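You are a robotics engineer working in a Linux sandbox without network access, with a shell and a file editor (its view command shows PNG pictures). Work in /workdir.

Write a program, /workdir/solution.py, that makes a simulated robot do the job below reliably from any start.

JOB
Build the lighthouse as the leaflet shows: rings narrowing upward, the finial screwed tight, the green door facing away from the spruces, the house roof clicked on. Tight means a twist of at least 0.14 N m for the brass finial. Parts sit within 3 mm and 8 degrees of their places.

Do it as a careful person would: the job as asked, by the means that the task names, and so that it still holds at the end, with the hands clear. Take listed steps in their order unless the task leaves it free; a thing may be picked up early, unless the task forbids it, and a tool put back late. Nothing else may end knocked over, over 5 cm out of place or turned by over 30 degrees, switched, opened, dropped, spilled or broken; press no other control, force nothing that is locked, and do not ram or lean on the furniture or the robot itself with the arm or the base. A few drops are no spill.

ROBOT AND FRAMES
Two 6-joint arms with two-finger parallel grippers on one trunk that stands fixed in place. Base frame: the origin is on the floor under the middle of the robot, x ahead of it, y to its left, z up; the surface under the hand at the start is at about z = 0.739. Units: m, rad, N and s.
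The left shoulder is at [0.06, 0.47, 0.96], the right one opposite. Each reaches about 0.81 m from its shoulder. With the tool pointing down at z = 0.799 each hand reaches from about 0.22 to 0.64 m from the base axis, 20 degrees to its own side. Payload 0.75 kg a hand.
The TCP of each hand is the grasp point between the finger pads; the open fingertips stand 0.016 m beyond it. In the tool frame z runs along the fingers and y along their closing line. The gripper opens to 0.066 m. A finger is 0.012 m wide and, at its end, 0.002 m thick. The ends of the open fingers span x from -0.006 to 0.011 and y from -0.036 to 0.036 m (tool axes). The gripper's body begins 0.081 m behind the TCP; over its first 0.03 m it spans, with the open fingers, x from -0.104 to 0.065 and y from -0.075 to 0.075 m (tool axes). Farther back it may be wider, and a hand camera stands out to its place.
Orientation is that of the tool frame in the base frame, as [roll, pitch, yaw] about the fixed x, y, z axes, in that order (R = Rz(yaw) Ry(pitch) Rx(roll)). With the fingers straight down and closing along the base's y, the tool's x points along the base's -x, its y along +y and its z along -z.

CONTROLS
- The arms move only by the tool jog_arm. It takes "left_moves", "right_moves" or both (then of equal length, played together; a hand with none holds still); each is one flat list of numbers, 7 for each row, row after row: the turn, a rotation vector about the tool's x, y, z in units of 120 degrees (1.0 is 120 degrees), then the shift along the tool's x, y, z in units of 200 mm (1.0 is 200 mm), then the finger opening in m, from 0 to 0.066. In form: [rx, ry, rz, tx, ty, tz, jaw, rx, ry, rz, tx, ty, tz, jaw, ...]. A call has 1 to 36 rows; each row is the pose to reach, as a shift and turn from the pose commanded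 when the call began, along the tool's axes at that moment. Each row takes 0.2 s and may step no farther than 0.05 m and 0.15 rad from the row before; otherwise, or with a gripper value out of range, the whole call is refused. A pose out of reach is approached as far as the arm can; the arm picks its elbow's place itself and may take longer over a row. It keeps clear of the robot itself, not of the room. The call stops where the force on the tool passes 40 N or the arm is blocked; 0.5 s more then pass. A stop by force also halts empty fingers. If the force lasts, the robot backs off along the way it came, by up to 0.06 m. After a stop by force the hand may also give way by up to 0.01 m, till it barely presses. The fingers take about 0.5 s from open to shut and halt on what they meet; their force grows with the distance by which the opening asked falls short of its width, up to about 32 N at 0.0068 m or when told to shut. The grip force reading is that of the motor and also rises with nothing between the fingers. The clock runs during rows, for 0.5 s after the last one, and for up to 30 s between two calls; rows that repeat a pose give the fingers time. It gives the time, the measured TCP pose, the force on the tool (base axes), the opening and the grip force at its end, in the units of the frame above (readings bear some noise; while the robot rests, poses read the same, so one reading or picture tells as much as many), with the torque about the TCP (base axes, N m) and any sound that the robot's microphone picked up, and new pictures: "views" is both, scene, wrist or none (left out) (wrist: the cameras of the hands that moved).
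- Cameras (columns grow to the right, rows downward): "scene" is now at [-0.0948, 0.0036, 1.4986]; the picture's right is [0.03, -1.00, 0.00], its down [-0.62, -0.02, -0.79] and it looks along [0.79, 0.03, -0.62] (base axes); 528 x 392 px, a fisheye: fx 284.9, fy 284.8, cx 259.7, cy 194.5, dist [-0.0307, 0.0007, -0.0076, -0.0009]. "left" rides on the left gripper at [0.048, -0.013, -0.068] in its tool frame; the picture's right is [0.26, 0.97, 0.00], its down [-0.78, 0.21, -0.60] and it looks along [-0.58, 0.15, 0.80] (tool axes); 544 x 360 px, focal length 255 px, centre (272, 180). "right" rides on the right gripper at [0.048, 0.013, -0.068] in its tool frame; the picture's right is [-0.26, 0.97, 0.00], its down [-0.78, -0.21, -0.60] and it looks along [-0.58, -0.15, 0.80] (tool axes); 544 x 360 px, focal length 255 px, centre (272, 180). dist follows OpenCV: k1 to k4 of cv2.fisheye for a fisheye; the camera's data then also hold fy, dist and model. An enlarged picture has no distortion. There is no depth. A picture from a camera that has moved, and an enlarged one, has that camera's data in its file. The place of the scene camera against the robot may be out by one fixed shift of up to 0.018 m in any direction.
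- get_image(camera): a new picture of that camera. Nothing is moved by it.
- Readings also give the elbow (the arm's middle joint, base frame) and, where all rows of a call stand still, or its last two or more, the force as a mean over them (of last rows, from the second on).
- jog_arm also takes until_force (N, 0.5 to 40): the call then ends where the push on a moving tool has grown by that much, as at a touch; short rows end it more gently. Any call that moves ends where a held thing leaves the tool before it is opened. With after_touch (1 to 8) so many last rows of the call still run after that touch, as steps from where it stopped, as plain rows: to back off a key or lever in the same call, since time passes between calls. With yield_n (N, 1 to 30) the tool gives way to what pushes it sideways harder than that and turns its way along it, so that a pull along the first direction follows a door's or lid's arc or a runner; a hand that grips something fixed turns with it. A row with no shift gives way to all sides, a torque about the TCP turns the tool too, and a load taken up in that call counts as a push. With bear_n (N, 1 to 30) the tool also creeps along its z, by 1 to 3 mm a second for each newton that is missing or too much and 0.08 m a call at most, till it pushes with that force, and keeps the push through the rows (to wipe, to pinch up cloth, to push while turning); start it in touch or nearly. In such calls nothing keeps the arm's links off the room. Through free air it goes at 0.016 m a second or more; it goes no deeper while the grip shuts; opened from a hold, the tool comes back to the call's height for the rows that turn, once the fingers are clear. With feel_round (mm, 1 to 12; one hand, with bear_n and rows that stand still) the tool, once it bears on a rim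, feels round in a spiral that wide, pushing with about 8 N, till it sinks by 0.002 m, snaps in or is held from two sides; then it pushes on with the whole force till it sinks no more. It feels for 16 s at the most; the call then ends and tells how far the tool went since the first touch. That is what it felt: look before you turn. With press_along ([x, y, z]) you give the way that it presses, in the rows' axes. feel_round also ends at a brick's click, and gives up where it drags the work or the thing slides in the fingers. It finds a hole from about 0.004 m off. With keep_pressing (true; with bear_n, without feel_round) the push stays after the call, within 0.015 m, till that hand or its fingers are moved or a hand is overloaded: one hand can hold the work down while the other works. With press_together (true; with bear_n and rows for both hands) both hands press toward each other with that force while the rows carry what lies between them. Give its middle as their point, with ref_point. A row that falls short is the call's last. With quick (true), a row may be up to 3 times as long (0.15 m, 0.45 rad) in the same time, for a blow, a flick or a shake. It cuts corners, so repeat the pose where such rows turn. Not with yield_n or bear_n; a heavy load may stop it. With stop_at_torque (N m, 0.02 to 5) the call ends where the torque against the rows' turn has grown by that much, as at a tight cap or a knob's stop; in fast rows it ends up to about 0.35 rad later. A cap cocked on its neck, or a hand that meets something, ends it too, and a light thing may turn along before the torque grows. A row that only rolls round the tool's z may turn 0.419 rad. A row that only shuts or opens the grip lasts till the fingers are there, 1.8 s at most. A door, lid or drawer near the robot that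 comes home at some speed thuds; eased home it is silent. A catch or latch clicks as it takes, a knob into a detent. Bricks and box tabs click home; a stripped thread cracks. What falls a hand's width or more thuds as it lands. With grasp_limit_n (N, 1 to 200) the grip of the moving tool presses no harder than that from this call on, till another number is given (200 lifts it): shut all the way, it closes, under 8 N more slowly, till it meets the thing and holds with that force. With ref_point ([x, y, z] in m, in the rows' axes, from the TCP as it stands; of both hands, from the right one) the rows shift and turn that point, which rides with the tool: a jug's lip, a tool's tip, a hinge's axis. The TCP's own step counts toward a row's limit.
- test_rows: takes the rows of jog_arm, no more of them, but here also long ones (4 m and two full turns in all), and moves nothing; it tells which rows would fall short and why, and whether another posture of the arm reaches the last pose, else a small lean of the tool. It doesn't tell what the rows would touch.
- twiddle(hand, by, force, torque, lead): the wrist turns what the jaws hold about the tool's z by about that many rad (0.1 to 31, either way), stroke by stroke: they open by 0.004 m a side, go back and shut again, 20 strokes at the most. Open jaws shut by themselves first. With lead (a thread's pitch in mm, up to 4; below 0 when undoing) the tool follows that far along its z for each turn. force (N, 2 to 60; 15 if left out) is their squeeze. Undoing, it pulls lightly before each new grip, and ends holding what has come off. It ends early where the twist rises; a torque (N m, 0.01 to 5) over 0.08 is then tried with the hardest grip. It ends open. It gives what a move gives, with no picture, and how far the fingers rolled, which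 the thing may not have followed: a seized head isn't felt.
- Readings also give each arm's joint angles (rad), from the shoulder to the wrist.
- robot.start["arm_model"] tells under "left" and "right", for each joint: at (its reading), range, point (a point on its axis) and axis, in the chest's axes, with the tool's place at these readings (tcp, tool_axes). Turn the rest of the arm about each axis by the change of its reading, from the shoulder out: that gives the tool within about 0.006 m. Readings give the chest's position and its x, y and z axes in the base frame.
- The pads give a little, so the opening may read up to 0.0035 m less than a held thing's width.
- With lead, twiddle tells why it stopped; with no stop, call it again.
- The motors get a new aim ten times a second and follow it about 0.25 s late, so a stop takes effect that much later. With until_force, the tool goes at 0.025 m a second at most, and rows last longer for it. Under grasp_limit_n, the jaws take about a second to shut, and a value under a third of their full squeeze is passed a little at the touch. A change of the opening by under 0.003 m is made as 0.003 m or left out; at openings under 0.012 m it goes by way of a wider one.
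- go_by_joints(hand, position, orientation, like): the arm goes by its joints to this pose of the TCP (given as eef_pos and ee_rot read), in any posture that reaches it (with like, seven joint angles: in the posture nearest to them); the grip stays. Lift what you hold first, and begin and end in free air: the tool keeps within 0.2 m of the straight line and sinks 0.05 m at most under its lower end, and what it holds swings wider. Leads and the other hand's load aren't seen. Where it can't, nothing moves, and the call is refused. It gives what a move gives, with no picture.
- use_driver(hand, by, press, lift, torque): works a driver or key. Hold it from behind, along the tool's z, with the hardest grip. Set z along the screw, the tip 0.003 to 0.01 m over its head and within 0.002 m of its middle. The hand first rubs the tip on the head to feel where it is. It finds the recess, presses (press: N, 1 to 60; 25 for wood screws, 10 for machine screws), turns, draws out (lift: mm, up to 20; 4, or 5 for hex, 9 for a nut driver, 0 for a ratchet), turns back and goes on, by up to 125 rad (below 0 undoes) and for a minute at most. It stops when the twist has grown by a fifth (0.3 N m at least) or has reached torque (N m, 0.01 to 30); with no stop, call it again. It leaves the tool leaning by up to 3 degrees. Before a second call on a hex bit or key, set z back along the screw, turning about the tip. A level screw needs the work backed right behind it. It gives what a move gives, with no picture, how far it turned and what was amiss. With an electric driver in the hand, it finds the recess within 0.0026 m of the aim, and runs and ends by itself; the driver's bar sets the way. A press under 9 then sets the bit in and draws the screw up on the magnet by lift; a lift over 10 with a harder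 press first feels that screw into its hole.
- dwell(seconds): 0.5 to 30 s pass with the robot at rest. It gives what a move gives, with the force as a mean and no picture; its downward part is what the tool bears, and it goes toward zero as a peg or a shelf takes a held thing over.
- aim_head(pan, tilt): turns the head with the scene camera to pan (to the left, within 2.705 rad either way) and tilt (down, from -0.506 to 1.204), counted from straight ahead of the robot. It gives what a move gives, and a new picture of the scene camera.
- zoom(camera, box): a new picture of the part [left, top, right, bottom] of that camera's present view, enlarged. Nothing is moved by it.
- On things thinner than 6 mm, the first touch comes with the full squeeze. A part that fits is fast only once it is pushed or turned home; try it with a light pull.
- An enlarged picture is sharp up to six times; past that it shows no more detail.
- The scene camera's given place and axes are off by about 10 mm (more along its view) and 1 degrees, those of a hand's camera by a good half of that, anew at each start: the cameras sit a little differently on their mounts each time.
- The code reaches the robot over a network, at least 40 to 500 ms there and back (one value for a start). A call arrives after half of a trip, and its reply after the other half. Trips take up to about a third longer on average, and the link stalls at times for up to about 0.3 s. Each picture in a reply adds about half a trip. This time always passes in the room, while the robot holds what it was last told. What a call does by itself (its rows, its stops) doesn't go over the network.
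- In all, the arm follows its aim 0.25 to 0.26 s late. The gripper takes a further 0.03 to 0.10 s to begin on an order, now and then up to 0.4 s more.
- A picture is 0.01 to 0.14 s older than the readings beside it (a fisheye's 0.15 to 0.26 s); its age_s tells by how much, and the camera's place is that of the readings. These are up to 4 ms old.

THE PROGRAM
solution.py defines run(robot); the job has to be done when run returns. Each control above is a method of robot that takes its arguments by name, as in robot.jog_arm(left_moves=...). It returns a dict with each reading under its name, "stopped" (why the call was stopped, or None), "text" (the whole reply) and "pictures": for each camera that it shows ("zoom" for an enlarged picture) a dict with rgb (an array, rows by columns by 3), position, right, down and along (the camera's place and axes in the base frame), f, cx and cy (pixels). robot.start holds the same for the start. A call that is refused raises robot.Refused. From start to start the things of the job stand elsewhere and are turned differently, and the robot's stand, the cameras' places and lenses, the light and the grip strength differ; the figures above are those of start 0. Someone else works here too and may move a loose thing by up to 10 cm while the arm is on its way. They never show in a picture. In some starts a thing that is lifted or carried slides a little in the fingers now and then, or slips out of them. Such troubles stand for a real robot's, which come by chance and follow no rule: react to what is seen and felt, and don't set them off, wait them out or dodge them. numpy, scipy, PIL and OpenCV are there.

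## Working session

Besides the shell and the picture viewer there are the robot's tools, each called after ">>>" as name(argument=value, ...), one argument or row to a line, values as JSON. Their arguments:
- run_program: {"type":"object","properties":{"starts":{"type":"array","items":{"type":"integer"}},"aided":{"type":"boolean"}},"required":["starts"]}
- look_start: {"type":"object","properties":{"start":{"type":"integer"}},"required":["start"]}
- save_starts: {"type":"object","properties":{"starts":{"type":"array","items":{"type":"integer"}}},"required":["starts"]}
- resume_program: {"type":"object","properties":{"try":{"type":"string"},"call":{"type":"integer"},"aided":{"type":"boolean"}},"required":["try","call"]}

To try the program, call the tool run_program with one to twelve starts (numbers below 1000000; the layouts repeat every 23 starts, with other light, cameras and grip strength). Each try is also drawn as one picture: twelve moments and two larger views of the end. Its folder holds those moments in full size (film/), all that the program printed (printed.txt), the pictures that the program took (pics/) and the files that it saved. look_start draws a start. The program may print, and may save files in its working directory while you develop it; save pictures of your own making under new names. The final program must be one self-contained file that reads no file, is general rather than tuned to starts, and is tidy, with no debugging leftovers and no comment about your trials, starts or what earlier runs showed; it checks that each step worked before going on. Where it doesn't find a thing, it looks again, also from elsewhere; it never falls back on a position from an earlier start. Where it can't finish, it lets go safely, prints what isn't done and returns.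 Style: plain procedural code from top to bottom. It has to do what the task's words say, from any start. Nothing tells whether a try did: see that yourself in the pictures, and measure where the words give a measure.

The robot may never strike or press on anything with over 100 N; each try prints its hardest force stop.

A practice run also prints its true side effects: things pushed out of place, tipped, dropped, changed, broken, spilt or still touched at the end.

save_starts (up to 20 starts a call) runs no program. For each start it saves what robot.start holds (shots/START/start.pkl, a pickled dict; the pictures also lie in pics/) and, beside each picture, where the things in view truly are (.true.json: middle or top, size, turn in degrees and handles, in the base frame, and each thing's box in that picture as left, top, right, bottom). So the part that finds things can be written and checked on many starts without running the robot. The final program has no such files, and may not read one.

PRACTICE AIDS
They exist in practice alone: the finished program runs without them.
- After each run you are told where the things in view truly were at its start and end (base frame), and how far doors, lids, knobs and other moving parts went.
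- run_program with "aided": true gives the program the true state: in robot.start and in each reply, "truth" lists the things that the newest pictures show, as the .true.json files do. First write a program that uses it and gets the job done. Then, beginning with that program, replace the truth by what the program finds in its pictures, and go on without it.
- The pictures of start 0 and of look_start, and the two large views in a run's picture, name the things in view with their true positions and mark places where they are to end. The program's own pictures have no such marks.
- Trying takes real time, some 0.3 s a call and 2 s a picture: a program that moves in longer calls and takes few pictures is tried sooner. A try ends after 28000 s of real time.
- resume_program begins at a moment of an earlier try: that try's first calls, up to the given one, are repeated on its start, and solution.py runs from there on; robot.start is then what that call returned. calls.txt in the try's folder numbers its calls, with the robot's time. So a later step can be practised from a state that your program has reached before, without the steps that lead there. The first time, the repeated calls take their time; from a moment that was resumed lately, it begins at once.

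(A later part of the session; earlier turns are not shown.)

View /workdir/tmp/a.png

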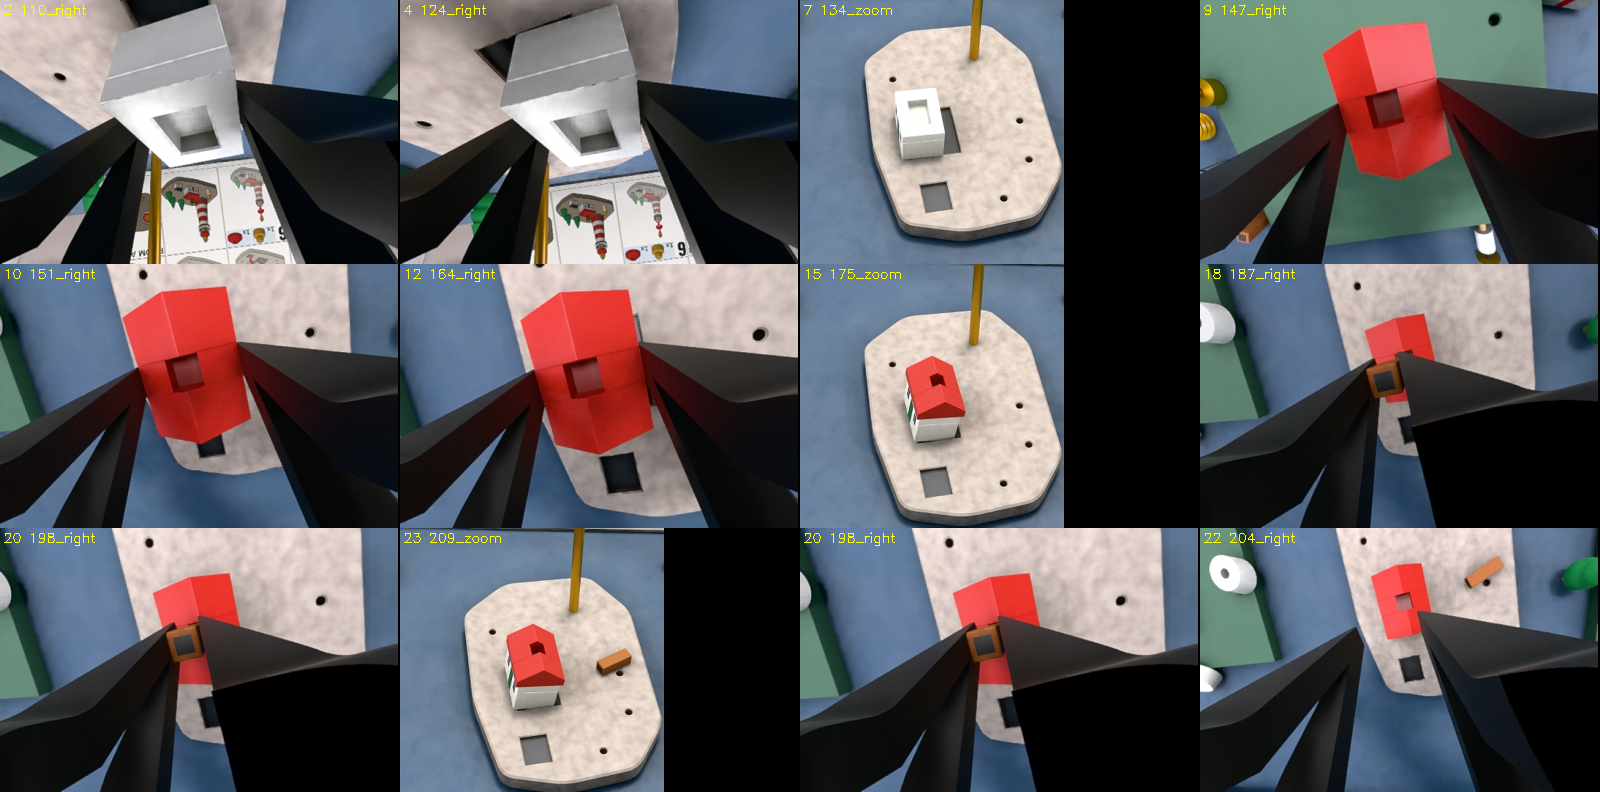

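```bash
cd /workdir && ls && wc -l src/*.py exp/*.py && cat mk.sh
```

```text
data
dev.py
dl.py
exp
keep.sh
lg.py
mk.sh
mont.py
par.json
pics
pics.py
runs
shapes_dev.py
shots
solution.py
src
start0
tmp
   71 src/10_geometry.py
   90 src/20_mesh.py
  111 src/22_kit.py
   43 src/25_colour.py
  171 src/30_fit.py
   71 src/40_arm.py
  102 src/42_room.py
  109 src/45_motion.py
  135 src/50_survey.py
  110 src/55_calibrate.py
  100 src/60_plan.py
   10 src/89_world.py
  103 exp/base.py
   13 exp/e1.py
   20 exp/e10.py
   12 exp/e2.py
   28 exp/e3.py
   35 exp/e4.py
   42 exp/e5.py
    9 exp/e6.py
   14 exp/e7.py
   15 exp/e8.py
   15 exp/e9.py
   29 exp/head.py
   61 exp/proto.py
 1519 total
#!/bin/bash
# mk.sh [exp] : build solution.py from src (+ exp/head.py + exp/NAME.py)
cd /workdir; cat src/*.py > solution.py
[ -n "$1" ] && cat exp/head.py $(for e in "$@"; do echo exp/$e.py; done) >> solution.py
python3 -c "import solution"
```

```bash
cd /workdir && cat src/00*.py src/10_geometry.py src/20_mesh.py src/22_kit.py src/25_colour.py 2>/dev/null
```

```text
import itertools
from types import SimpleNamespace

import cv2
import numpy as np
from scipy.spatial import ConvexHull, cKDTree
from scipy.stats import siegelslopes

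# ---------------------------------------------------------------- poses

X, Y, Z = np.eye(3)
MM = 1e-3
DEG = np.pi / 180
norm = np.linalg.norm
inv = np.linalg.inv


def turn(vector):
    """Rotation matrix of a rotation vector."""
    return cv2.Rodrigues(np.asarray(vector, float))[0]


def turn_vector(R):
    """Rotation vector of a rotation matrix or pose."""
    v = np.array([R[2, 1] - R[1, 2], R[0, 2] - R[2, 0], R[1, 0] - R[0, 1]]) / 2
    if norm(v) < 1e-3 and np.trace(R[:3, :3]) > 0:
        return v
    return cv2.Rodrigues(np.ascontiguousarray(R[:3, :3]))[0].ravel()


def pose(R=np.eye(3), p=(0, 0, 0)):
    T = np.zeros(np.broadcast_shapes(np.shape(R)[:-2], np.shape(p)[:-1]) + (4, 4))
    T[..., :3, :3], T[..., :3, 3], T[..., 3, 3] = R, p, 1
    return T


def apply(T, points):
    return np.asarray(points) @ T[:3, :3].T + T[:3, 3]


def shifted(T, by):
    return pose(T[..., :3, :3], T[..., :3, 3] + by)


def nudged(T, x):
    """T shifted by x[:3] and turned about its own origin by x[3:6], along the outer axes."""
    return pose(turn(x[3:6]) @ T[:3, :3], T[:3, 3] + x[:3])


def level_nudge(T, x):
    """T shifted along the table by x[:2] and turned about the vertical by x[2]."""
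    return nudged(T, np.array([x[0], x[1], 0, 0, 0, x[2]]))


def scaled(T, s):
    return T * [s, s, s, 1]


def unit(v):
    return v / np.maximum(norm(v, axis=-1, keepdims=True), 1e-12)


def angle_between(a, b):
    return np.arccos(np.clip(unit(a) @ unit(b), -1, 1))


def shortest_turn(a, b):
    """The smallest rotation that takes direction a to direction b."""
    return turn(unit(np.cross(a, b) + 1e-9 * X) * angle_between(a, b))


# ---------------------------------------------------------------- shapes

(RED, GREEN, BRASS, AMBER, BRICK, WOOD, BARK, WHITE, GREY, BLACK, STONE, SHADE, MAT, DARK, WIRE) = range(15)


def loft(rings, paints):
    """Closed mesh through anticlockwise rings of points (mm), with one paint for each band."""
    rings = np.asarray(rings, float)
    k, n = rings.shape[:2]
    V = rings.reshape(-1, 3)
    _, first, same = np.unique(V.round(6) + 0.0, axis=0, return_index=True, return_inverse=True)
    a = first[same.ravel()].reshape(k, n)
    b = np.roll(a, -1, axis=1)
    F = np.concatenate([np.stack([a[:-1], b[:-1], b[1:]], -1), np.stack([a[:-1], b[1:], a[1:]], -1)], 1)
    F, paint = F.reshape(-1, 3), np.repeat(np.broadcast_to(paints, k - 1), 2 * n)
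    proper = (F != np.roll(F, 1, axis=1)).all(1)
    F, paint = F[proper], paint[proper]
    N = unit(np.cross(V[F[:, 1]] - V[F[:, 0]], V[F[:, 2]] - V[F[:, 0]]))
    halves = np.sort(np.stack([F, np.roll(F, -1, axis=1)], -1).reshape(-1, 2), axis=1)
    order = np.lexsort(halves.T)
    sides = (order // 3).reshape(-1, 2)
    sharp = ((N[sides[:, 0]] * N[sides[:, 1]]).sum(1) < 0.6) | (paint[sides[:, 0]] != paint[sides[:, 1]])
    return dict(V=V * MM, F=F, N=N, paint=paint, edges=halves[order[::2]], sides=sides, sharp=sharp)


def join(*meshes):
    """Union of meshes; one that is wound inside out cuts a hollow."""
    out = dict(meshes[0])
    for m in meshes[1:]:
        offset = dict(F=len(out['V']), edges=len(out['V']), sides=len(out['F']))
        out = {k: np.concatenate([out[k], m[k] + offset[k] if k in offset else m[k]]) for k in out}
    return out


def lathe(profile, paints, at=(0, 0), n=32):
    """Body of revolution from (diameter, height) pairs."""
    a = np.arange(n) * 2 * np.pi / n
    circle = np.stack([np.cos(a), np.sin(a), 0 * a], 1) * (1 + (np.pi / n) ** 2 / 3) / 2
    return loft([circle * d + [*at, z] for d, z in profile], paints)


def block(profile, paints, at=(0, 0)):
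    """Body of rectangular sections from (length, width, height) triples."""
    square = np.array([[1, 1, 0], [-1, 1, 0], [-1, -1, 0], [1, -1, 0]]) / 2
    return loft([square * [l, w, 0] + [*at, z] for l, w, z in profile], paints)


def prism(section, length, paint):
    """A section of (y, z) pairs drawn out along x."""
    ring = np.pad(np.array(section, float), ((0, 0), (1, 0)))
    middle = ring * 0 + ring.mean(0)
    half = X * length / 2
    return loft([middle - half, ring - half, ring + half, middle + half], paint)


def patch(x, y, z, width, height, paint):
    """A door or window painted on a wall that faces along y."""
    ring = np.array([[1, 0, 1], [1, 0, -1], [-1, 0, -1], [-1, 0, 1]]) * [width / 2, 0, height / 2]
    return loft(np.array([ring * 0 - 0.02 * Y, ring, ring * 0 + 0.02 * Y]) + [x, y, z], paint)


def rounded(corners, radius, inset):
    """Outline of a convex polygon with rounded corners, moved inward by inset."""
    c = np.array(corners, float)
    after = unit(np.roll(c, -1, 0) - c) @ [[0, -1], [1, 0]]
    before = np.roll(after, 1, 0)
    centres = c - radius * (before + after) / (1 + (before * after).sum(1, keepdims=True))
    t = np.linspace(0, 1, 4)[None, :, None]
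    return (centres[:, None] + (radius - inset) * unit(before[:, None] * (1 - t) + after[:, None] * t)).reshape(-1, 2)


def showing(mesh, edges):
    """The mesh with only some of its edges to be looked for."""
    return {**mesh, **{k: mesh[k][edges] for k in ('edges', 'sides', 'sharp')}}


def dent(mesh):
    """A hollow without the edges of its mouth, which hardly show."""
    return showing(mesh, mesh['V'][mesh['edges'], 2].max(1) < mesh['V'][:, 2].max())


def hoop(d, z):
    return lathe([(d - 0.1, z), (d, z - 0.03), (d, z + 0.03), (d - 0.1, z)], WIRE)


def tube(profile, paint):
    """A body of revolution with the bore for the rod."""
    return lathe([(11, profile[0][1]), *profile, (11, profile[-1][1]), (11, profile[0][1])], paint)


# ---------------------------------------------------------------- the kit, in mm at full size

USUAL_SIZE = 0.96
DECK, ROD_TOP, POCKET_DEPTH, MAT_THICKNESS = 22.6, 227, 5, 18
ROD, BELL_HOLE, HOUSE_POCKET, SHED_POCKET = (-79, 31.4), (-63, -56.6), (11, -26.6), (87, -38.6)
SPRUCE_HOLES = [(11, 59.4), (59, 57.4), (99, 23.4)]


def ledge_mesh():
    corners = [(-125.3, 57.6), (-128.7, -33.2), (-93.1, -82.4), (18.5, -88.4), (111.4, -74.7), (128.8, -17.4),
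               (123.1, 51.2), (74.9, 87.4), (-70.4, 89.5)]
    levels = [(0, 0, 3.8), (1, 0, 3.8), (1, 0, DECK - 2.5), (1, 1.75, DECK), (0, 0, DECK)]
    slab = loft([np.insert(k * rounded(corners, 20, inset), 2, z, 1) for k, inset, z in levels], [SHADE, SHADE, STONE, STONE])
    rod = lathe([(0, DECK), (9.8, DECK), (9.8, 211.9), (5.8, 216.6), (5.8, 226), (3.8, ROD_TOP), (0, ROD_TOP)], BRASS, ROD, 24)
    holes = [lathe([(0, DECK), (8.5, DECK), (6.5, DECK - 1), (0, DECK - 1)], [STONE, STONE, DARK], at, 16)
             for at in [BELL_HOLE, *SPRUCE_HOLES]]
    floor = DECK - POCKET_DEPTH
    pockets = [block([(0, 0, DECK), (l + 2, w + 2, DECK), (l, w, DECK - 1), (l, w, floor), (0, 0, floor)],
                     [STONE, STONE, SHADE, SHADE], at) for l, w, at in ((57.6, 41.4, HOUSE_POCKET), (31.8, 25.5, SHED_POCKET))]
    return join(slab, rod, *map(dent, holes + pockets))


def mat_mesh():
    mesh = block([(0, 0, 0), (260, 250, 0), (260, 250, MAT_THICKNESS), (0, 0, MAT_THICKNESS)], [DARK, DARK, MAT])
    return showing(mesh, mesh['V'][mesh['edges'], 2].min(1) > 0)


def fingers_mesh(gap):
    sections = [(-66, -25, 30, 6.3, 28), (-57, -25, 32, 6.3, 28), (-42.6, -21.1, 20.7, 5.1, 26.3), (16, -1.3, 8.9, 0, 0.5)]
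    rings = np.array([[(a, inner, z), (b, inner, z), (b, outer, z), (a, outer, z)] for z, a, b, inner, outer in sections])
    rings = np.array([rings[0] * 0 + rings[0].mean(0), *rings, rings[0] * 0 + rings[-1].mean(0)]) + Y * gap / 2 / MM
    mesh = join(loft(rings, DARK), loft(rings[:, ::-1] * [1, -1, 1], DARK))
    return {**mesh, 'sharp': mesh['sharp'] & False}


def house_mesh():
    walls = block([(0, 0, 0.3), (56, 40, 0.3), (56, 40, 35.8), (30.8, 18.6, 35.8), (30.8, 18.6, 26), (0, 0, 26)], WHITE)
    windows = [patch(side * x, y, 21, 7.7, 11, DARK) for side in (-1, 1) for x, y in ((16, -20.1), (12, 20.1))]
    return join(walls, patch(0, -20.1, 14, 10.8, 24, GREEN), *windows)


def shed_mesh():
    return join(block([(0, 0, 0), (30, 24, 0), (30, 24, 24), (0, 0, 24)], WHITE), patch(0, -12.1, 9.5, 5.8, 17, RED),
                prism([(-14, 24), (14, 24), (14, 26.7), (0, 37), (-14, 26.7)], 31, BLACK))


def roof_mesh():
    body = prism([(-23, 0), (23, 0), (23, 7.7), (0, 23.4), (-23, 7.7)], 58, RED)
    mouth = np.array([(1, 0, 23.4), (1, 1, 19), (-1, 1, 19), (-1, 0, 23.4), (-1, -1, 19), (1, -1, 19)]) * [6.45, 6.45, 1]
    flue = loft([mouth * 0 + Z * 23.4, mouth, mouth * [1, 1, 0] + Z * 5, mouth * 0 + Z * 5], RED)
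    flue['N'][:6] *= -1
    flue['sharp'] &= flue['sides'].max(1) >= 6
    return join(body, flue, block([(0, 0, -8), (30, 18, -8), (30, 18, 0), (0, 0, 0)], RED))


def window_mesh():
    bars = [lathe([(0, 2), (0.1, 2), (0.1, 26), (0, 26)], WIRE, 16.8 * about_z[:2], 3)
            for about_z in (turn(Z * k * np.pi / 4)[0] for k in range(8))]
    return join(hoop(33.8, 1.2), hoop(33.8, 26.8), *bars)


def ring_mesh(k):
    return tube([(54 - 2.8 * k, 0.3), (51.2 - 2.8 * k, 20.7)], (RED, WHITE)[k % 2])


LEDGE = ledge_mesh()
PAD = mat_mesh()
RINGS = [f'{size} {colour} ring' for size in ('large', 'medium', 'small') for colour in ('red', 'white')]
MESHES = {
    'bell post': lathe([(0, 0), (4.2, 0), (6.2, 1), (6.2, 12), (16, 12), (16, 31.6), (9, 35), (5.2, 35), (5.2, 41.5), (21.6, 41.5),
                        (15.7, 45.7), (12.5, 55.3), (5.7, 59.4), (0, 59.4)], [WOOD] * 3 + [WHITE] * 4 + [BLACK] + [BRASS] * 5, n=24),
    'spruce': lathe([(0, 0), (4.4, 0), (6.2, 1), (6.2, 12), (11, 12), (11, 19.2), (28, 19.2), (28, 29.3), (18.6, 39.3), (23, 39.3),
                     (22.2, 45.3), (13.2, 55.2), (16, 55.2), (1.8, 73.6), (0, 73.6)], [WOOD] * 3 + [BARK] * 2 + [GREEN] * 9, n=24),
    'shed': shed_mesh(),
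    'house': house_mesh(),
    'roof': roof_mesh(),
    'chimney': block([(0, 0, 0), (11.7, 11.7, 0), (11.7, 11.7, 34), (7.1, 7.1, 34), (0, 0, 34)], [BRICK] * 3 + [SHADE]),
    'plinth': tube([(58, 0.5), (55.5, 11.7)], GREY),
    **{name: ring_mesh(k) for k, name in enumerate(RINGS)},
    'gallery': join(tube([(52, 0), (53, 8)], BLACK), hoop(52, 19.2)),
    'lens': tube([(24.4, 0.3), (26, 6), (26, 18), (24.4, 23.7)], AMBER),
    'window': window_mesh(),
    'dome': tube([(42, 0.3), (42, 8), (19.1, 19.8)], RED),
    'finial': lathe([(0, 9), (7, 9), (7, 0), (21, 0), (21, 10.7), (8, 12.5), (12.3, 16), (12.5, 20), (8, 23.4), (0, 24.5)], BRASS),
}




# ---------------------------------------------------------------- the parts, in the leaflet's order

ROUND = 24
HOUSE_FOOT = DECK - POCKET_DEPTH
# name, place on the ledge, its height, turns that leave the part as it was, grips (closing axis, width, height)
STEPS = [
    ('bell post', BELL_HOLE, DECK - 12, ROUND, [(Y, 16, 23)]),
    *[('spruce', hole, DECK - 12, ROUND, [(Y, 28, 25)]) for hole in SPRUCE_HOLES],
    ('shed', SHED_POCKET, HOUSE_FOOT, 1, [(X, 30.5, 17)]),
    ('house', HOUSE_POCKET, HOUSE_FOOT, 1, [(Y, 40, 20), (X, 56, 20)]),
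    ('roof', HOUSE_POCKET, HOUSE_FOOT + 36, 2, [(X, 58, 9), (Y, 46, 4)]),
    ('chimney', HOUSE_POCKET, HOUSE_FOOT + 41, 4, [(Y, 11.7, 26)]),
    ('plinth', ROD, DECK, ROUND, [(Y, 57, 6)]),
    *[(name, ROD, DECK + 12 + 21 * k, ROUND, [(Y, 53 - 2.8 * k, 10)]) for k, name in enumerate(RINGS)],
    ('gallery', ROD, DECK + 138, ROUND, [(Y, 53, 6)]),
    ('lens', ROD, DECK + 146, ROUND, [(Y, 26, 14)]),
    ('window', ROD, DECK + 146, ROUND, [(Y, 34, 17)]),
    ('dome', ROD, DECK + 174, ROUND, [(Y, 42, 4)]),
    ('finial', ROD, DECK + 194, ROUND, [(Y, 21, 5.5)]),
]


# ---------------------------------------------------------------- colours

# For each paint, the ranges of log(red/green), log(blue/green) and log(brightness/128).
PAINT = np.float32([ranges for _, ranges in sorted({
    RED: [(0.72, 2.6), (-1.5, 0.15), (-1.1, 0.9)],
    GREEN: [(-2.6, -0.72), (-1.0, -0.33), (-1.0, 0.8)],
    BRASS: [(0.03, 0.42), (-3.0, -0.5), (-1.1, 0.6)],
    AMBER: [(0.03, 0.42), (-3.4, -0.3), (-0.3, 0.9)],
    BRICK: [(0.38, 0.72), (-1.2, -0.25), (-0.8, 0.6)],
    WOOD: [(0.05, 0.35), (-0.9, -0.18), (-1.0, 0.6)],
    BARK: [(0.25, 0.75), (-1.0, -0.2), (-1.4, 0.1)],
    WHITE: [(-0.07, 0.05), (-0.07, 0.04), (-0.15, 0.9)],
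    GREY: [(-0.11, 0.0), (-0.01, 0.08), (-0.7, 0.45)],
    BLACK: [(-0.13, 0.06), (-0.06, 0.09), (-3.0, -0.3)],
    STONE: [(0.0, 0.1), (-0.11, -0.02), (0.1, 0.8)],
    SHADE: [(-0.12, 0.2), (-0.2, 0.12), (-1.3, 0.0)],
    MAT: [(-0.45, -0.19), (-0.24, -0.05), (-0.4, 0.5)],
    DARK: [(-1.2, 0.6), (-0.6, 0.7), (-3.0, -0.65)],
    WIRE: [(-1.2, 0.6), (-0.6, 0.7), (-3.0, -0.3)],
}.items())])
STONE_COLOUR = np.array([205, 195, 182])


def tone(rgb):
    logs = np.log(rgb + np.float32(8))
    return np.stack([logs[..., 0] - logs[..., 1], logs[..., 2] - logs[..., 1], logs.max(-1) - np.float32(np.log(136))], -1)


def likeness(tones, paint):
    """From 0 to 1, how well tones go with a paint."""
    beyond = tones - np.clip(tones, PAINT[paint, :, 0], PAINT[paint, :, 1])
    blur = 0.025 + 0.025 * np.exp(-tones[..., 2])
    d = (beyond[..., 0] ** 2 + beyond[..., 1] ** 2) / blur ** 2 + (beyond[..., 2] / 0.2) ** 2
    return 1 / (1 + d * np.sqrt(d))


def prepare(picture, gain=1):
    """A picture made ready for fitting, with the camera's pose as the robot gives it."""
    u, _, v = np.linalg.svd(np.column_stack([picture['right'], picture['down'], picture['along']]))
    return dict(rgb=cv2.GaussianBlur(picture['rgb'] * np.float32(gain) * np.ones(3, np.float32), (0, 0), 0.6), f=picture['f'],
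                centre=np.array([picture['cx'], picture['cy']]) - 0.5, given=pose(u @ v, picture['position']))
```

```bash
cd /workdir && cat src/30_fit.py src/40_arm.py src/42_room.py
```

```text
# ---------------------------------------------------------------- fitting shapes to pictures


def pixels(pic, points):
    """Columns and rows of points given in the camera's frame."""
    return points[..., :2] / np.maximum(points[..., 2:], 1e-4) * pic['f'] + pic['centre']


def inside(pic, uv, margin=2):
    h, w = pic['rgb'].shape[:2]
    return (uv[..., 0] > margin) & (uv[..., 1] > margin) & (uv[..., 0] < w - 1 - margin) & (uv[..., 1] < h - 1 - margin)


def sample(image, uv):
    uv = np.ascontiguousarray(uv, np.float32)
    return cv2.remap(image, uv, None, cv2.INTER_LINEAR, borderMode=cv2.BORDER_REPLICATE)


def cross(a, b):
    return a[..., [1, 2, 0]] * b[..., [2, 0, 1]] - a[..., [2, 0, 1]] * b[..., [1, 2, 0]]


def hidden(points, mesh, T):
    """Which points (camera frame) have some thickness of the mesh at T in front of them."""
    V = apply(T, mesh['V'])
    flat, spots = V[:, :2] / np.maximum(V[:, 2:], 1e-4), points[:, :2] / points[:, 2:]
    near = ((spots >= flat.min(0)) & (spots <= flat.max(0))).all(1) & (points[:, 2] > V[:, 2].min())
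    if not near.any():
        return near
    corners = flat[mesh['F']]
    A = V[mesh['F'][((corners.max(1) >= spots[near].min(0)) & (corners.min(1) <= spots[near].max(0))).all(1)]]
    planes = cross(A, np.roll(A, -1, axis=1))
    volume = (planes[:, 0] * A[:, 2]).sum(1)
    p = points[near] + 1e-7 * np.array([0.7, 1.3, 0])
    s = [(planes[:, k] * np.sign(volume)[:, None]) @ p.T for k in range(3)]
    face, point = np.nonzero((s[0] > 0) & (s[1] > 0) & (s[2] > 0))
    share = np.abs(volume[face]) / (s[0][face, point] + s[1][face, point] + s[2][face, point])
    depth = np.bincount(point, -np.sign(volume[face]) * np.maximum(1 - share, 0), len(p)) * norm(p, axis=1)
    near[near] = depth > 0.4 * MM
    return near


def outline(pic, mesh, T, others=(), count=250):
    """Points along the visible contours and creases of a mesh, with their normals in the picture."""
    V = apply(T, mesh['V'])
    facing = -(unit(mesh['N'] @ T[:3, :3].T) * unit(V[mesh['F'][:, 0]])).sum(1)[mesh['sides']]
    contour = facing.prod(1) < 0
    ids = np.flatnonzero((contour | (mesh['sharp'] & (facing.min(1) > 0.1))) & (V[mesh['edges'], 2].min(1) > 0.01))
    ends = pixels(pic, V[mesh['edges'][ids]])
    run = np.concatenate([[0], np.cumsum(norm(ends[:, 1] - ends[:, 0], axis=1))])
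    at = np.arange(0.7, run[-1], max(2.0, run[-1] / 5000))
    k = np.searchsorted(run, at) - 1
    t = (at - run[k]) / (run[k + 1] - run[k])
    shown = np.flatnonzero(inside(pic, ends[k, 0] + t[:, None] * (ends[k, 1] - ends[k, 0])))
    stride = len(shown) // (2 * count) + 1
    k, t = k[shown[::stride]], t[shown[::stride]]
    a, b = mesh['edges'][ids[k]].T
    t = t * V[a, 2] / (t * V[a, 2] + (1 - t) * V[b, 2])
    points = mesh['V'][a] + t[:, None] * (mesh['V'][b] - mesh['V'][a])
    seen = np.ones(len(k), bool)
    for other, U in [(mesh, T), *others]:
        seen[seen] = ~hidden(apply(T, points[seen]), other, U)
    k, t, points = k[seen], t[seen], points[seen]
    e = ids[k]
    front = facing[e].argmax(1)
    face, back = mesh['sides'][e, front], mesh['sides'][e, 1 - front]
    uv = pixels(pic, apply(T, points))
    normal = unit(ends[k, 1] - ends[k, 0]) @ [[0, 1], [-1, 0]]
    inward = pixels(pic, apply(T, points * 0.99 + 0.01 * mesh['V'][mesh['F'][face]].mean(1))) - uv
    normal *= np.where((normal * inward).sum(1) > 0, -1, 1)[:, None]
    return dict(points=points, uv=uv, normal=normal, edge=e, t=t, inner=mesh['paint'][face],
                outer=np.where(contour[e], -1, mesh['paint'][back]), spacing=stride * max(2.0, run[-1] / 5000),
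                pixel=np.abs(V[:, 2].mean()) / pic['f'])


def edge_worth(line, before, after):
    """How well the colours on the two sides of edges go with an outline's paints."""
    inner, outer = line['inner'][:, None], line['outer'][:, None]
    beyond = likeness(tone(after), np.where(outer < 0, inner, outer))
    worth = (0.04 + 0.96 * likeness(tone(before), inner)) * np.where(outer < 0, 1 - 0.6 * beyond, 0.1 + 0.9 * beyond)
    return np.where(inner == WIRE, 1, worth)


def edge_strength(line, before, at, after):
    """The step in colour across edges; for wires, how much darker they are than both sides."""
    dip = (np.minimum(before, after) - at).sum(-1)
    return np.where(line['inner'][:, None] == WIRE, np.maximum(dip, 0), norm(after - before, axis=-1))


def find_edges(pic, line, reach):
    """For each outline point, the offsets and worths of the three likeliest edges along its normal."""
    steps = np.arange(-int(reach) - 2, int(reach) + 3)
    normal = line['normal'][:, None]
    rays, along = line['uv'][:, None] + steps[:, None] * normal, normal @ [[0, 1], [-1, 0]]
    span = np.where(line['inner'] == WIRE, max(2.0, 1.4 * MM / line['pixel']), 1)[:, None, None]
    colours = [sum(sample(pic['rgb'], rays + k * span * normal + j * along) for j in (-1, 0, 1)) / 3 for k in range(-2, 3)]
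    strength = edge_strength(line, *colours[1:4])
    left, mid, right = strength[:, :-2], strength[:, 1:-1], strength[:, 2:]
    worth = (mid >= left) * (mid > right) * mid ** 2 / (mid ** 2 + 20 ** 2) * edge_worth(line, colours[0], colours[4])[:, 1:-1]
    offset = steps[1:-1] + np.clip((right - left) / np.maximum(4 * mid - 2 * left - 2 * right, 1e-6), -0.5, 0.5)
    best = np.argsort(-worth, axis=1)[:, :3]
    return np.take_along_axis(offset, best, 1), np.take_along_axis(worth, best, 1)


def match(sight, T, slack):
    """Distances (px) from the outline at T to the edges found, their weights, and their slopes against T."""
    pic, line = sight['pic'], sight['line']
    P = apply(T, line['points'])
    gaps = sight['offset'] - ((pixels(pic, P) - line['uv']) * line['normal']).sum(1)[:, None]
    noise = np.hypot(0.5, 0.12 * MM * pic['f'] / P[:, 2])
    chance = sight['worth'] * np.exp(-0.5 * gaps ** 2 / (slack ** 2 + 2 * noise[:, None] ** 2))
    best = chance.argmax(1)
    gap, chance = gaps[np.arange(len(P)), best], chance.max(1)
    sight['hit'] = chance / (chance + 0.15) * 1.15
    sight['support'] = sight['hit'].mean()
    weight = sight['hit'] / noise ** 2 * min(1, 40 / len(P)) / (1 + 0.2 * slack ** 2)
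    pull = np.column_stack([line['normal'], -(line['normal'] * P[:, :2]).sum(1) / P[:, 2]]) * pic['f'] / P[:, 2:]
    slope = pull[:, :, None] * np.column_stack([line['points'], np.ones(len(P))])[:, None]
    return gap, weight, slope.reshape(-1, 12)


def fit(sights, sigma, reaches=(10, 5, 3), x=None):
    """Corrections x, of prior spread sigma, that lay meshes on the edges in their pictures.

    A sight holds pic, mesh, place (x -> pose in the camera's frame) and what may hide the mesh;
    it is given the support that its outline finds. Returns x and its covariance.
    """
    sigma = np.asarray(sigma, float)
    x = np.zeros(len(sigma)) if x is None else np.array(x, float)
    for reach in reaches:
        live = []
        for s in sights:
            T = s['place'](x)
            s['line'], s['support'] = outline(s['pic'], s['mesh'], T, s.get('others', ()), s.get('count', 250)), 0.0
            s['hit'] = np.zeros(len(s['line']['uv']))
            if len(s['hit']) >= 8:
                s['offset'], s['worth'] = find_edges(s['pic'], s['line'], reach * s.get('wider', 1))
                s['moves'] = np.zeros((12, len(x)))
                for k in s.get('free', range(len(x))):
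                    s['moves'][:, k] = (s['place'](x + 1e-6 * (np.arange(len(x)) == k)) - T)[:3].ravel() / 1e-6
                live.append(s)
        for slack in (0.6 * reach, 0.4 * reach, 0.25 * reach, 0.2 * reach):
            H, g = np.diag(sigma ** -2), -x / sigma ** 2
            for s in live:
                gap, weight, slope = match(s, s['place'](x), slack * s.get('wider', 1))
                J = slope @ s['moves']
                H, g = H + J.T @ (J * weight[:, None]), g + J.T @ (gap * weight)
            x = x + np.linalg.solve(H, g)
    return x, inv(H)


def slide(pic, mesh, T, reach, depth=0.0, others=()):
    """T, moved by up to reach across the view and depth along it, to where the outline meets edges of its paint."""
    line = outline(pic, mesh, T, others, 60)
    if len(line['uv']) < 8:
        return T
    P = apply(T, line['points'])
    size = P[:, 2].mean() / pic['f']
    k = max(1.0, reach / size / 14)
    across, along = (np.arange(-int(r / size / k / step), int(r / size / k / step) + 1) * size * k * step
                     for r, step in ((reach, 1), (depth, 2)))
    grid = np.stack(np.meshgrid(across, across, along), -1).reshape(-1, 3)
    moves = grid @ shortest_turn(Z, P.mean(0)).T
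    small = cv2.resize(pic['rgb'], None, fx=1 / k, fy=1 / k, interpolation=cv2.INTER_AREA)
    uv = (pixels(pic, P[:, None] + moves) + 0.5) / k - 0.5
    colours = [sample(small, uv + side * line['normal'][:, None]) for side in (-1.4, 0, 1.4)]
    step = edge_strength(line, *colours) ** 2
    score = (step / (step + 30 ** 2) * edge_worth(line, colours[0], colours[2])).mean(0)
    return shifted(T, moves[np.argmax(score * (1 - 0.1 * ((grid / [reach, reach, depth + MM]) ** 2).sum(1)))])


# ---------------------------------------------------------------- the arms' geometry

HANDS = ('left', 'right')
SIDE = dict(left=1, right=-1)
SHOULDER = {hand: np.array([0.06, 0.47 * SIDE[hand], 0.96]) for hand in HANDS}
UPPER_ARM, CRANK, FOREARM, HAND_LENGTH = 0.30585, 0.19596, 0.3, 0.1997
WRIST_TO_TOOL = np.array([[0., 0, 1], [0, 1, 0], [-1, 0, 0]])
DOWN = np.diag([-1., 1, -1])
LOWEST = np.array([-2.9, -1.7, 0.45, -2.9, 0.22, -2.9])
HIGHEST = np.array([2.9, 1.15, 2.7, 2.9, 2.1, 2.9])
WIDE = 0.066


def about(axis, angle):
    """Rotations about coordinate axis 0, 1 or 2."""
    i, j = (axis + 1) % 3, (axis + 2) % 3
    R = np.zeros(np.shape(angle) + (3, 3))
    R[..., axis, axis] = 1
    R[..., i, i] = R[..., j, j] = np.cos(angle)
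    R[..., j, i] = np.sin(angle)
    R[..., i, j] = -R[..., j, i]
    return R


def tool(p, heading, lean=0.0, roll=0.0):
    """Tool pose at p whose fingers lean from straight down toward a heading."""
    return pose(about(2, heading) @ about(1, -lean) @ DOWN @ about(2, roll), p)


def links(hand, q):
    """Tool pose, elbow and wrist at joint angles q."""
    q = np.moveaxis(q, -1, 0)
    waist = about(2, q[0])
    elbow = SHOULDER[hand] + UPPER_ARM * (waist @ about(1, q[1] + CRANK))[..., 2]
    forearm = waist @ about(1, q[1] + q[2] - np.pi / 2)
    wrist = elbow + FOREARM * forearm[..., 0]
    R = forearm @ about(0, q[3]) @ about(1, q[4]) @ about(0, q[5])
    return pose(R @ WRIST_TO_TOOL, wrist + HAND_LENGTH * R[..., 0]), elbow, wrist


def joints_for(hand, T):
    """Joint angles for tool poses; beyond reach, the arm comes out stretched."""
    x, y, z = np.moveaxis(T[..., :3, 3] - HAND_LENGTH * T[..., :3, 2] - SHOULDER[hand], -1, 0)
    span = np.clip(np.sqrt(x * x + y * y + z * z), 0.1, UPPER_ARM + FOREARM - 1e-6)
    rise = np.arctan2(np.hypot(x, y), z) - np.arccos((UPPER_ARM ** 2 + span ** 2 - FOREARM ** 2) / (2 * UPPER_ARM * span))
    bend = np.arccos((span ** 2 - UPPER_ARM ** 2 - FOREARM ** 2) / (2 * UPPER_ARM * FOREARM))
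    waist = np.arctan2(y, x)
    M = about(1, np.pi / 2 - rise - bend) @ about(2, -waist) @ T[..., :3, :3] @ WRIST_TO_TOOL.T
    return np.stack([waist, rise - CRANK, bend + CRANK, np.arctan2(M[..., 1, 0], -M[..., 2, 0]),
                     np.arccos(np.clip(M[..., 0, 0], -1, 1)), np.arctan2(M[..., 0, 1], M[..., 0, 2])], -1)


def leeway(q):
    """How far (rad) joint angles are from the nearest limit."""
    return np.minimum(q - LOWEST, HIGHEST - q).min(-1)


def jacobian(hand, q, point=(0, 0, 0)):
    """How a point of the tool moves with each joint."""
    T = links(hand, q + 1e-6 * np.eye(7, 6))[0]
    P = T[:, :3, :3] @ point + T[:, :3, 3]
    return (P[:6] - P[6]) / 1e-6


def weight_torque(hand, q):
    """Torque of the arm's own weight at each joint."""
    T, elbow, wrist = links(hand, q[..., None, :] + 1e-6 * np.eye(7, 6))
    energy = 8.5 * elbow[..., 2] + 7.8 * wrist[..., 2] + 3.7 * T[..., 2, 3]
    return (energy[..., 6:] - energy[..., :6]) / 1e-6


# ---------------------------------------------------------------- keeping clear of things


def surface(V, F, spacing):
    """Points spread evenly over triangles, and the triangle of each."""
    a, b, c = V[F].transpose(1, 0, 2)
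    area = np.cumsum(norm(cross(b - a, c - a), axis=1)) / 2
    k = np.arange(0.5, area[-1] / spacing ** 2)
    face = np.searchsorted(area, k * spacing ** 2)
    u = np.sqrt(1 - (area[face] - k * spacing ** 2) / np.diff(area, prepend=0)[face])[:, None]
    v = (k * 0.618034 % 1)[:, None]
    return a[face] * (1 - u) + u * (b[face] * (1 - v) + c[face] * v), face


def shell(V, spacing):
    """Points on the convex hull of corners."""
    hull = ConvexHull(V, qhull_options='QJ')
    return np.concatenate([V[hull.vertices], surface(V, hull.simplices, spacing)[0]])


def gripper_balls(hand, gap):
    """Centres and radii of balls that fill the gripper, in the tool's frame."""
    balls = []
    for z in (15, 12.5, 9, 5.5, 1.5, -3.5, -10, -18, -28, -42, -58):
        t = (16 - z) / 58.6
        r = np.clip(10.6 * t, 1.2, 11)
        across = np.linspace(-1.3 - 19.8 * t + r, max(8.9 + 11.8 * t, 42 * t - 21) - r, 4)
        balls += [(x, side * (gap / 2 / MM + 5 * t + r), z, r) for x in across for side in (-1, 1)]
    balls += [(x, y, -86, 17) for x in (-9, 7) for y in range(-63, 64, 18)]
    balls += [(x, y, -116, 22) for x in range(-95, 0, 22) for y in (-8, 8)]
    balls += [(52, -14 * SIDE[hand], -75, 19), (30, -10 * SIDE[hand], -85, 15), (-5, 0, -160, 42)]
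    return np.array(balls) * MM


def furniture(w):
    """Points on the ledge, the mats and the leaflet, which leans back."""
    a, b = w.leaflet
    back = unit(np.cross(b - a, Z))
    card = [end + step for end in (a, b) for step in (0 * Z, 0.28 * Z + 0.15 * back, 0.17 * back)]
    return np.concatenate([apply(w.ledge, surface(LEDGE['V'], LEDGE['F'], 2 * MM)[0]), shell(np.array(card), 5 * MM),
                           *(apply(T, surface(PAD['V'], PAD['F'][PAD['N'][:, 2] > -0.5], 2 * MM)[0]) for T in w.mats)])


def obstacles(w, without=None):
    clouds = [apply(part.T, part.shell) for part in w.parts if part is not without and part.T is not None]
    return cKDTree(np.concatenate([w.furniture, *clouds]))


def clearance(w, room, hand, q, gap, load=np.zeros((0, 4)), enough=0.03):
    """For each row of joint angles, how far arm, gripper and load keep from the table and the obstacles in room."""
    T, elbow, wrist = links(hand, q)
    balls = np.concatenate([gripper_balls(hand, gap), load])
    along = np.linspace(0, 1, 9)[:, None]
    centres = np.concatenate([balls[:, :3] @ T[:, :3, :3].transpose(0, 2, 1) + T[:, None, :3, 3],
                              wrist[:, None] * (1 - along) + elbow[:, None] * along], 1)
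    radii = np.append(balls[:, 3], [0.045] * len(along))
    free = np.minimum((centres[..., 2] - radii).min(1) - w.table, enough)
    for low, high in ((0, 0.005), (0.005, 0.012), (0.012, 0.025), (0.025, 0.05)):
        some = (radii >= low) & (radii < high)
        distances = room.query(centres[:, some], distance_upper_bound=radii[some].max() + enough)[0]
        free = np.minimum(free, (distances - radii[some]).min(1))
    return free


def spaced(hand, knots, step, ease=False):
    """Joint angles along straight stretches between knots, about step (m, or a third of a rad) apart."""
    knots = np.array(knots)
    t = np.linspace(0, len(knots) - 1, 20 * len(knots) - 19)
    fine = np.stack([np.interp(t, range(len(knots)), column) for column in knots.T], 1)
    moves = np.diff(links(hand, fine)[0], axis=0)
    lengths = np.max([norm(moves[:, :3, 3], axis=1), norm(moves[:, :3, :3], axis=(1, 2)) / 4.3,
                      np.abs(np.diff(fine, axis=0)).max(1) / 5], 0)
    run = np.concatenate([[0], np.cumsum(lengths + 1e-9)])
    at = np.linspace(0, 1, int(run[-1] / step) + 2)
    if ease:
        at = np.convolve(np.pad(at, 3, 'edge'), np.ones(4) / 4, 'valid')
    return np.stack([np.interp(at * run[-1], run, column) for column in fine.T], 1)


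def withdrawn(hand, q, up, back):
    """Joint angles with the tool raised and drawn toward the shoulder."""
    T = links(hand, q)[0]
    return np.clip(joints_for(hand, shifted(T, up * Z - back * about(2, q[0])[:, 0])), LOWEST, HIGHEST)


def route(w, room, arm, goal):
    """Knots of a way to the joint angles goal that keeps well clear of everything, or else of the roomiest way."""
    best = (-np.inf,)
    for up, back in sorted(itertools.product((0, 0.04, 0.1, 0.18, 0.28), (0, 0.06, 0.14, 0.24)), key=sum):
        first, last = withdrawn(arm.hand, arm.q, up, back), withdrawn(arm.hand, goal, up, back)
        for via in ([last], [first], [first, last]) if up + back else ([],):
            path = spaced(arm.hand, [arm.q, *via, goal], 0.015)
            free = clearance(w, room, arm.hand, path, max(arm.gap, arm.jaw), arm.load)
            widening = np.arange(len(path)) * 2.5 * MM - 2 * MM
            spare = (free - np.minimum(0.028, np.minimum(free[0] + widening, free[-1] + widening[::-1]))).min()
            if spare > best[0]:
                best = spare, [*via, goal]
            if spare > 0:
                return best[1]
    return best[1]
```

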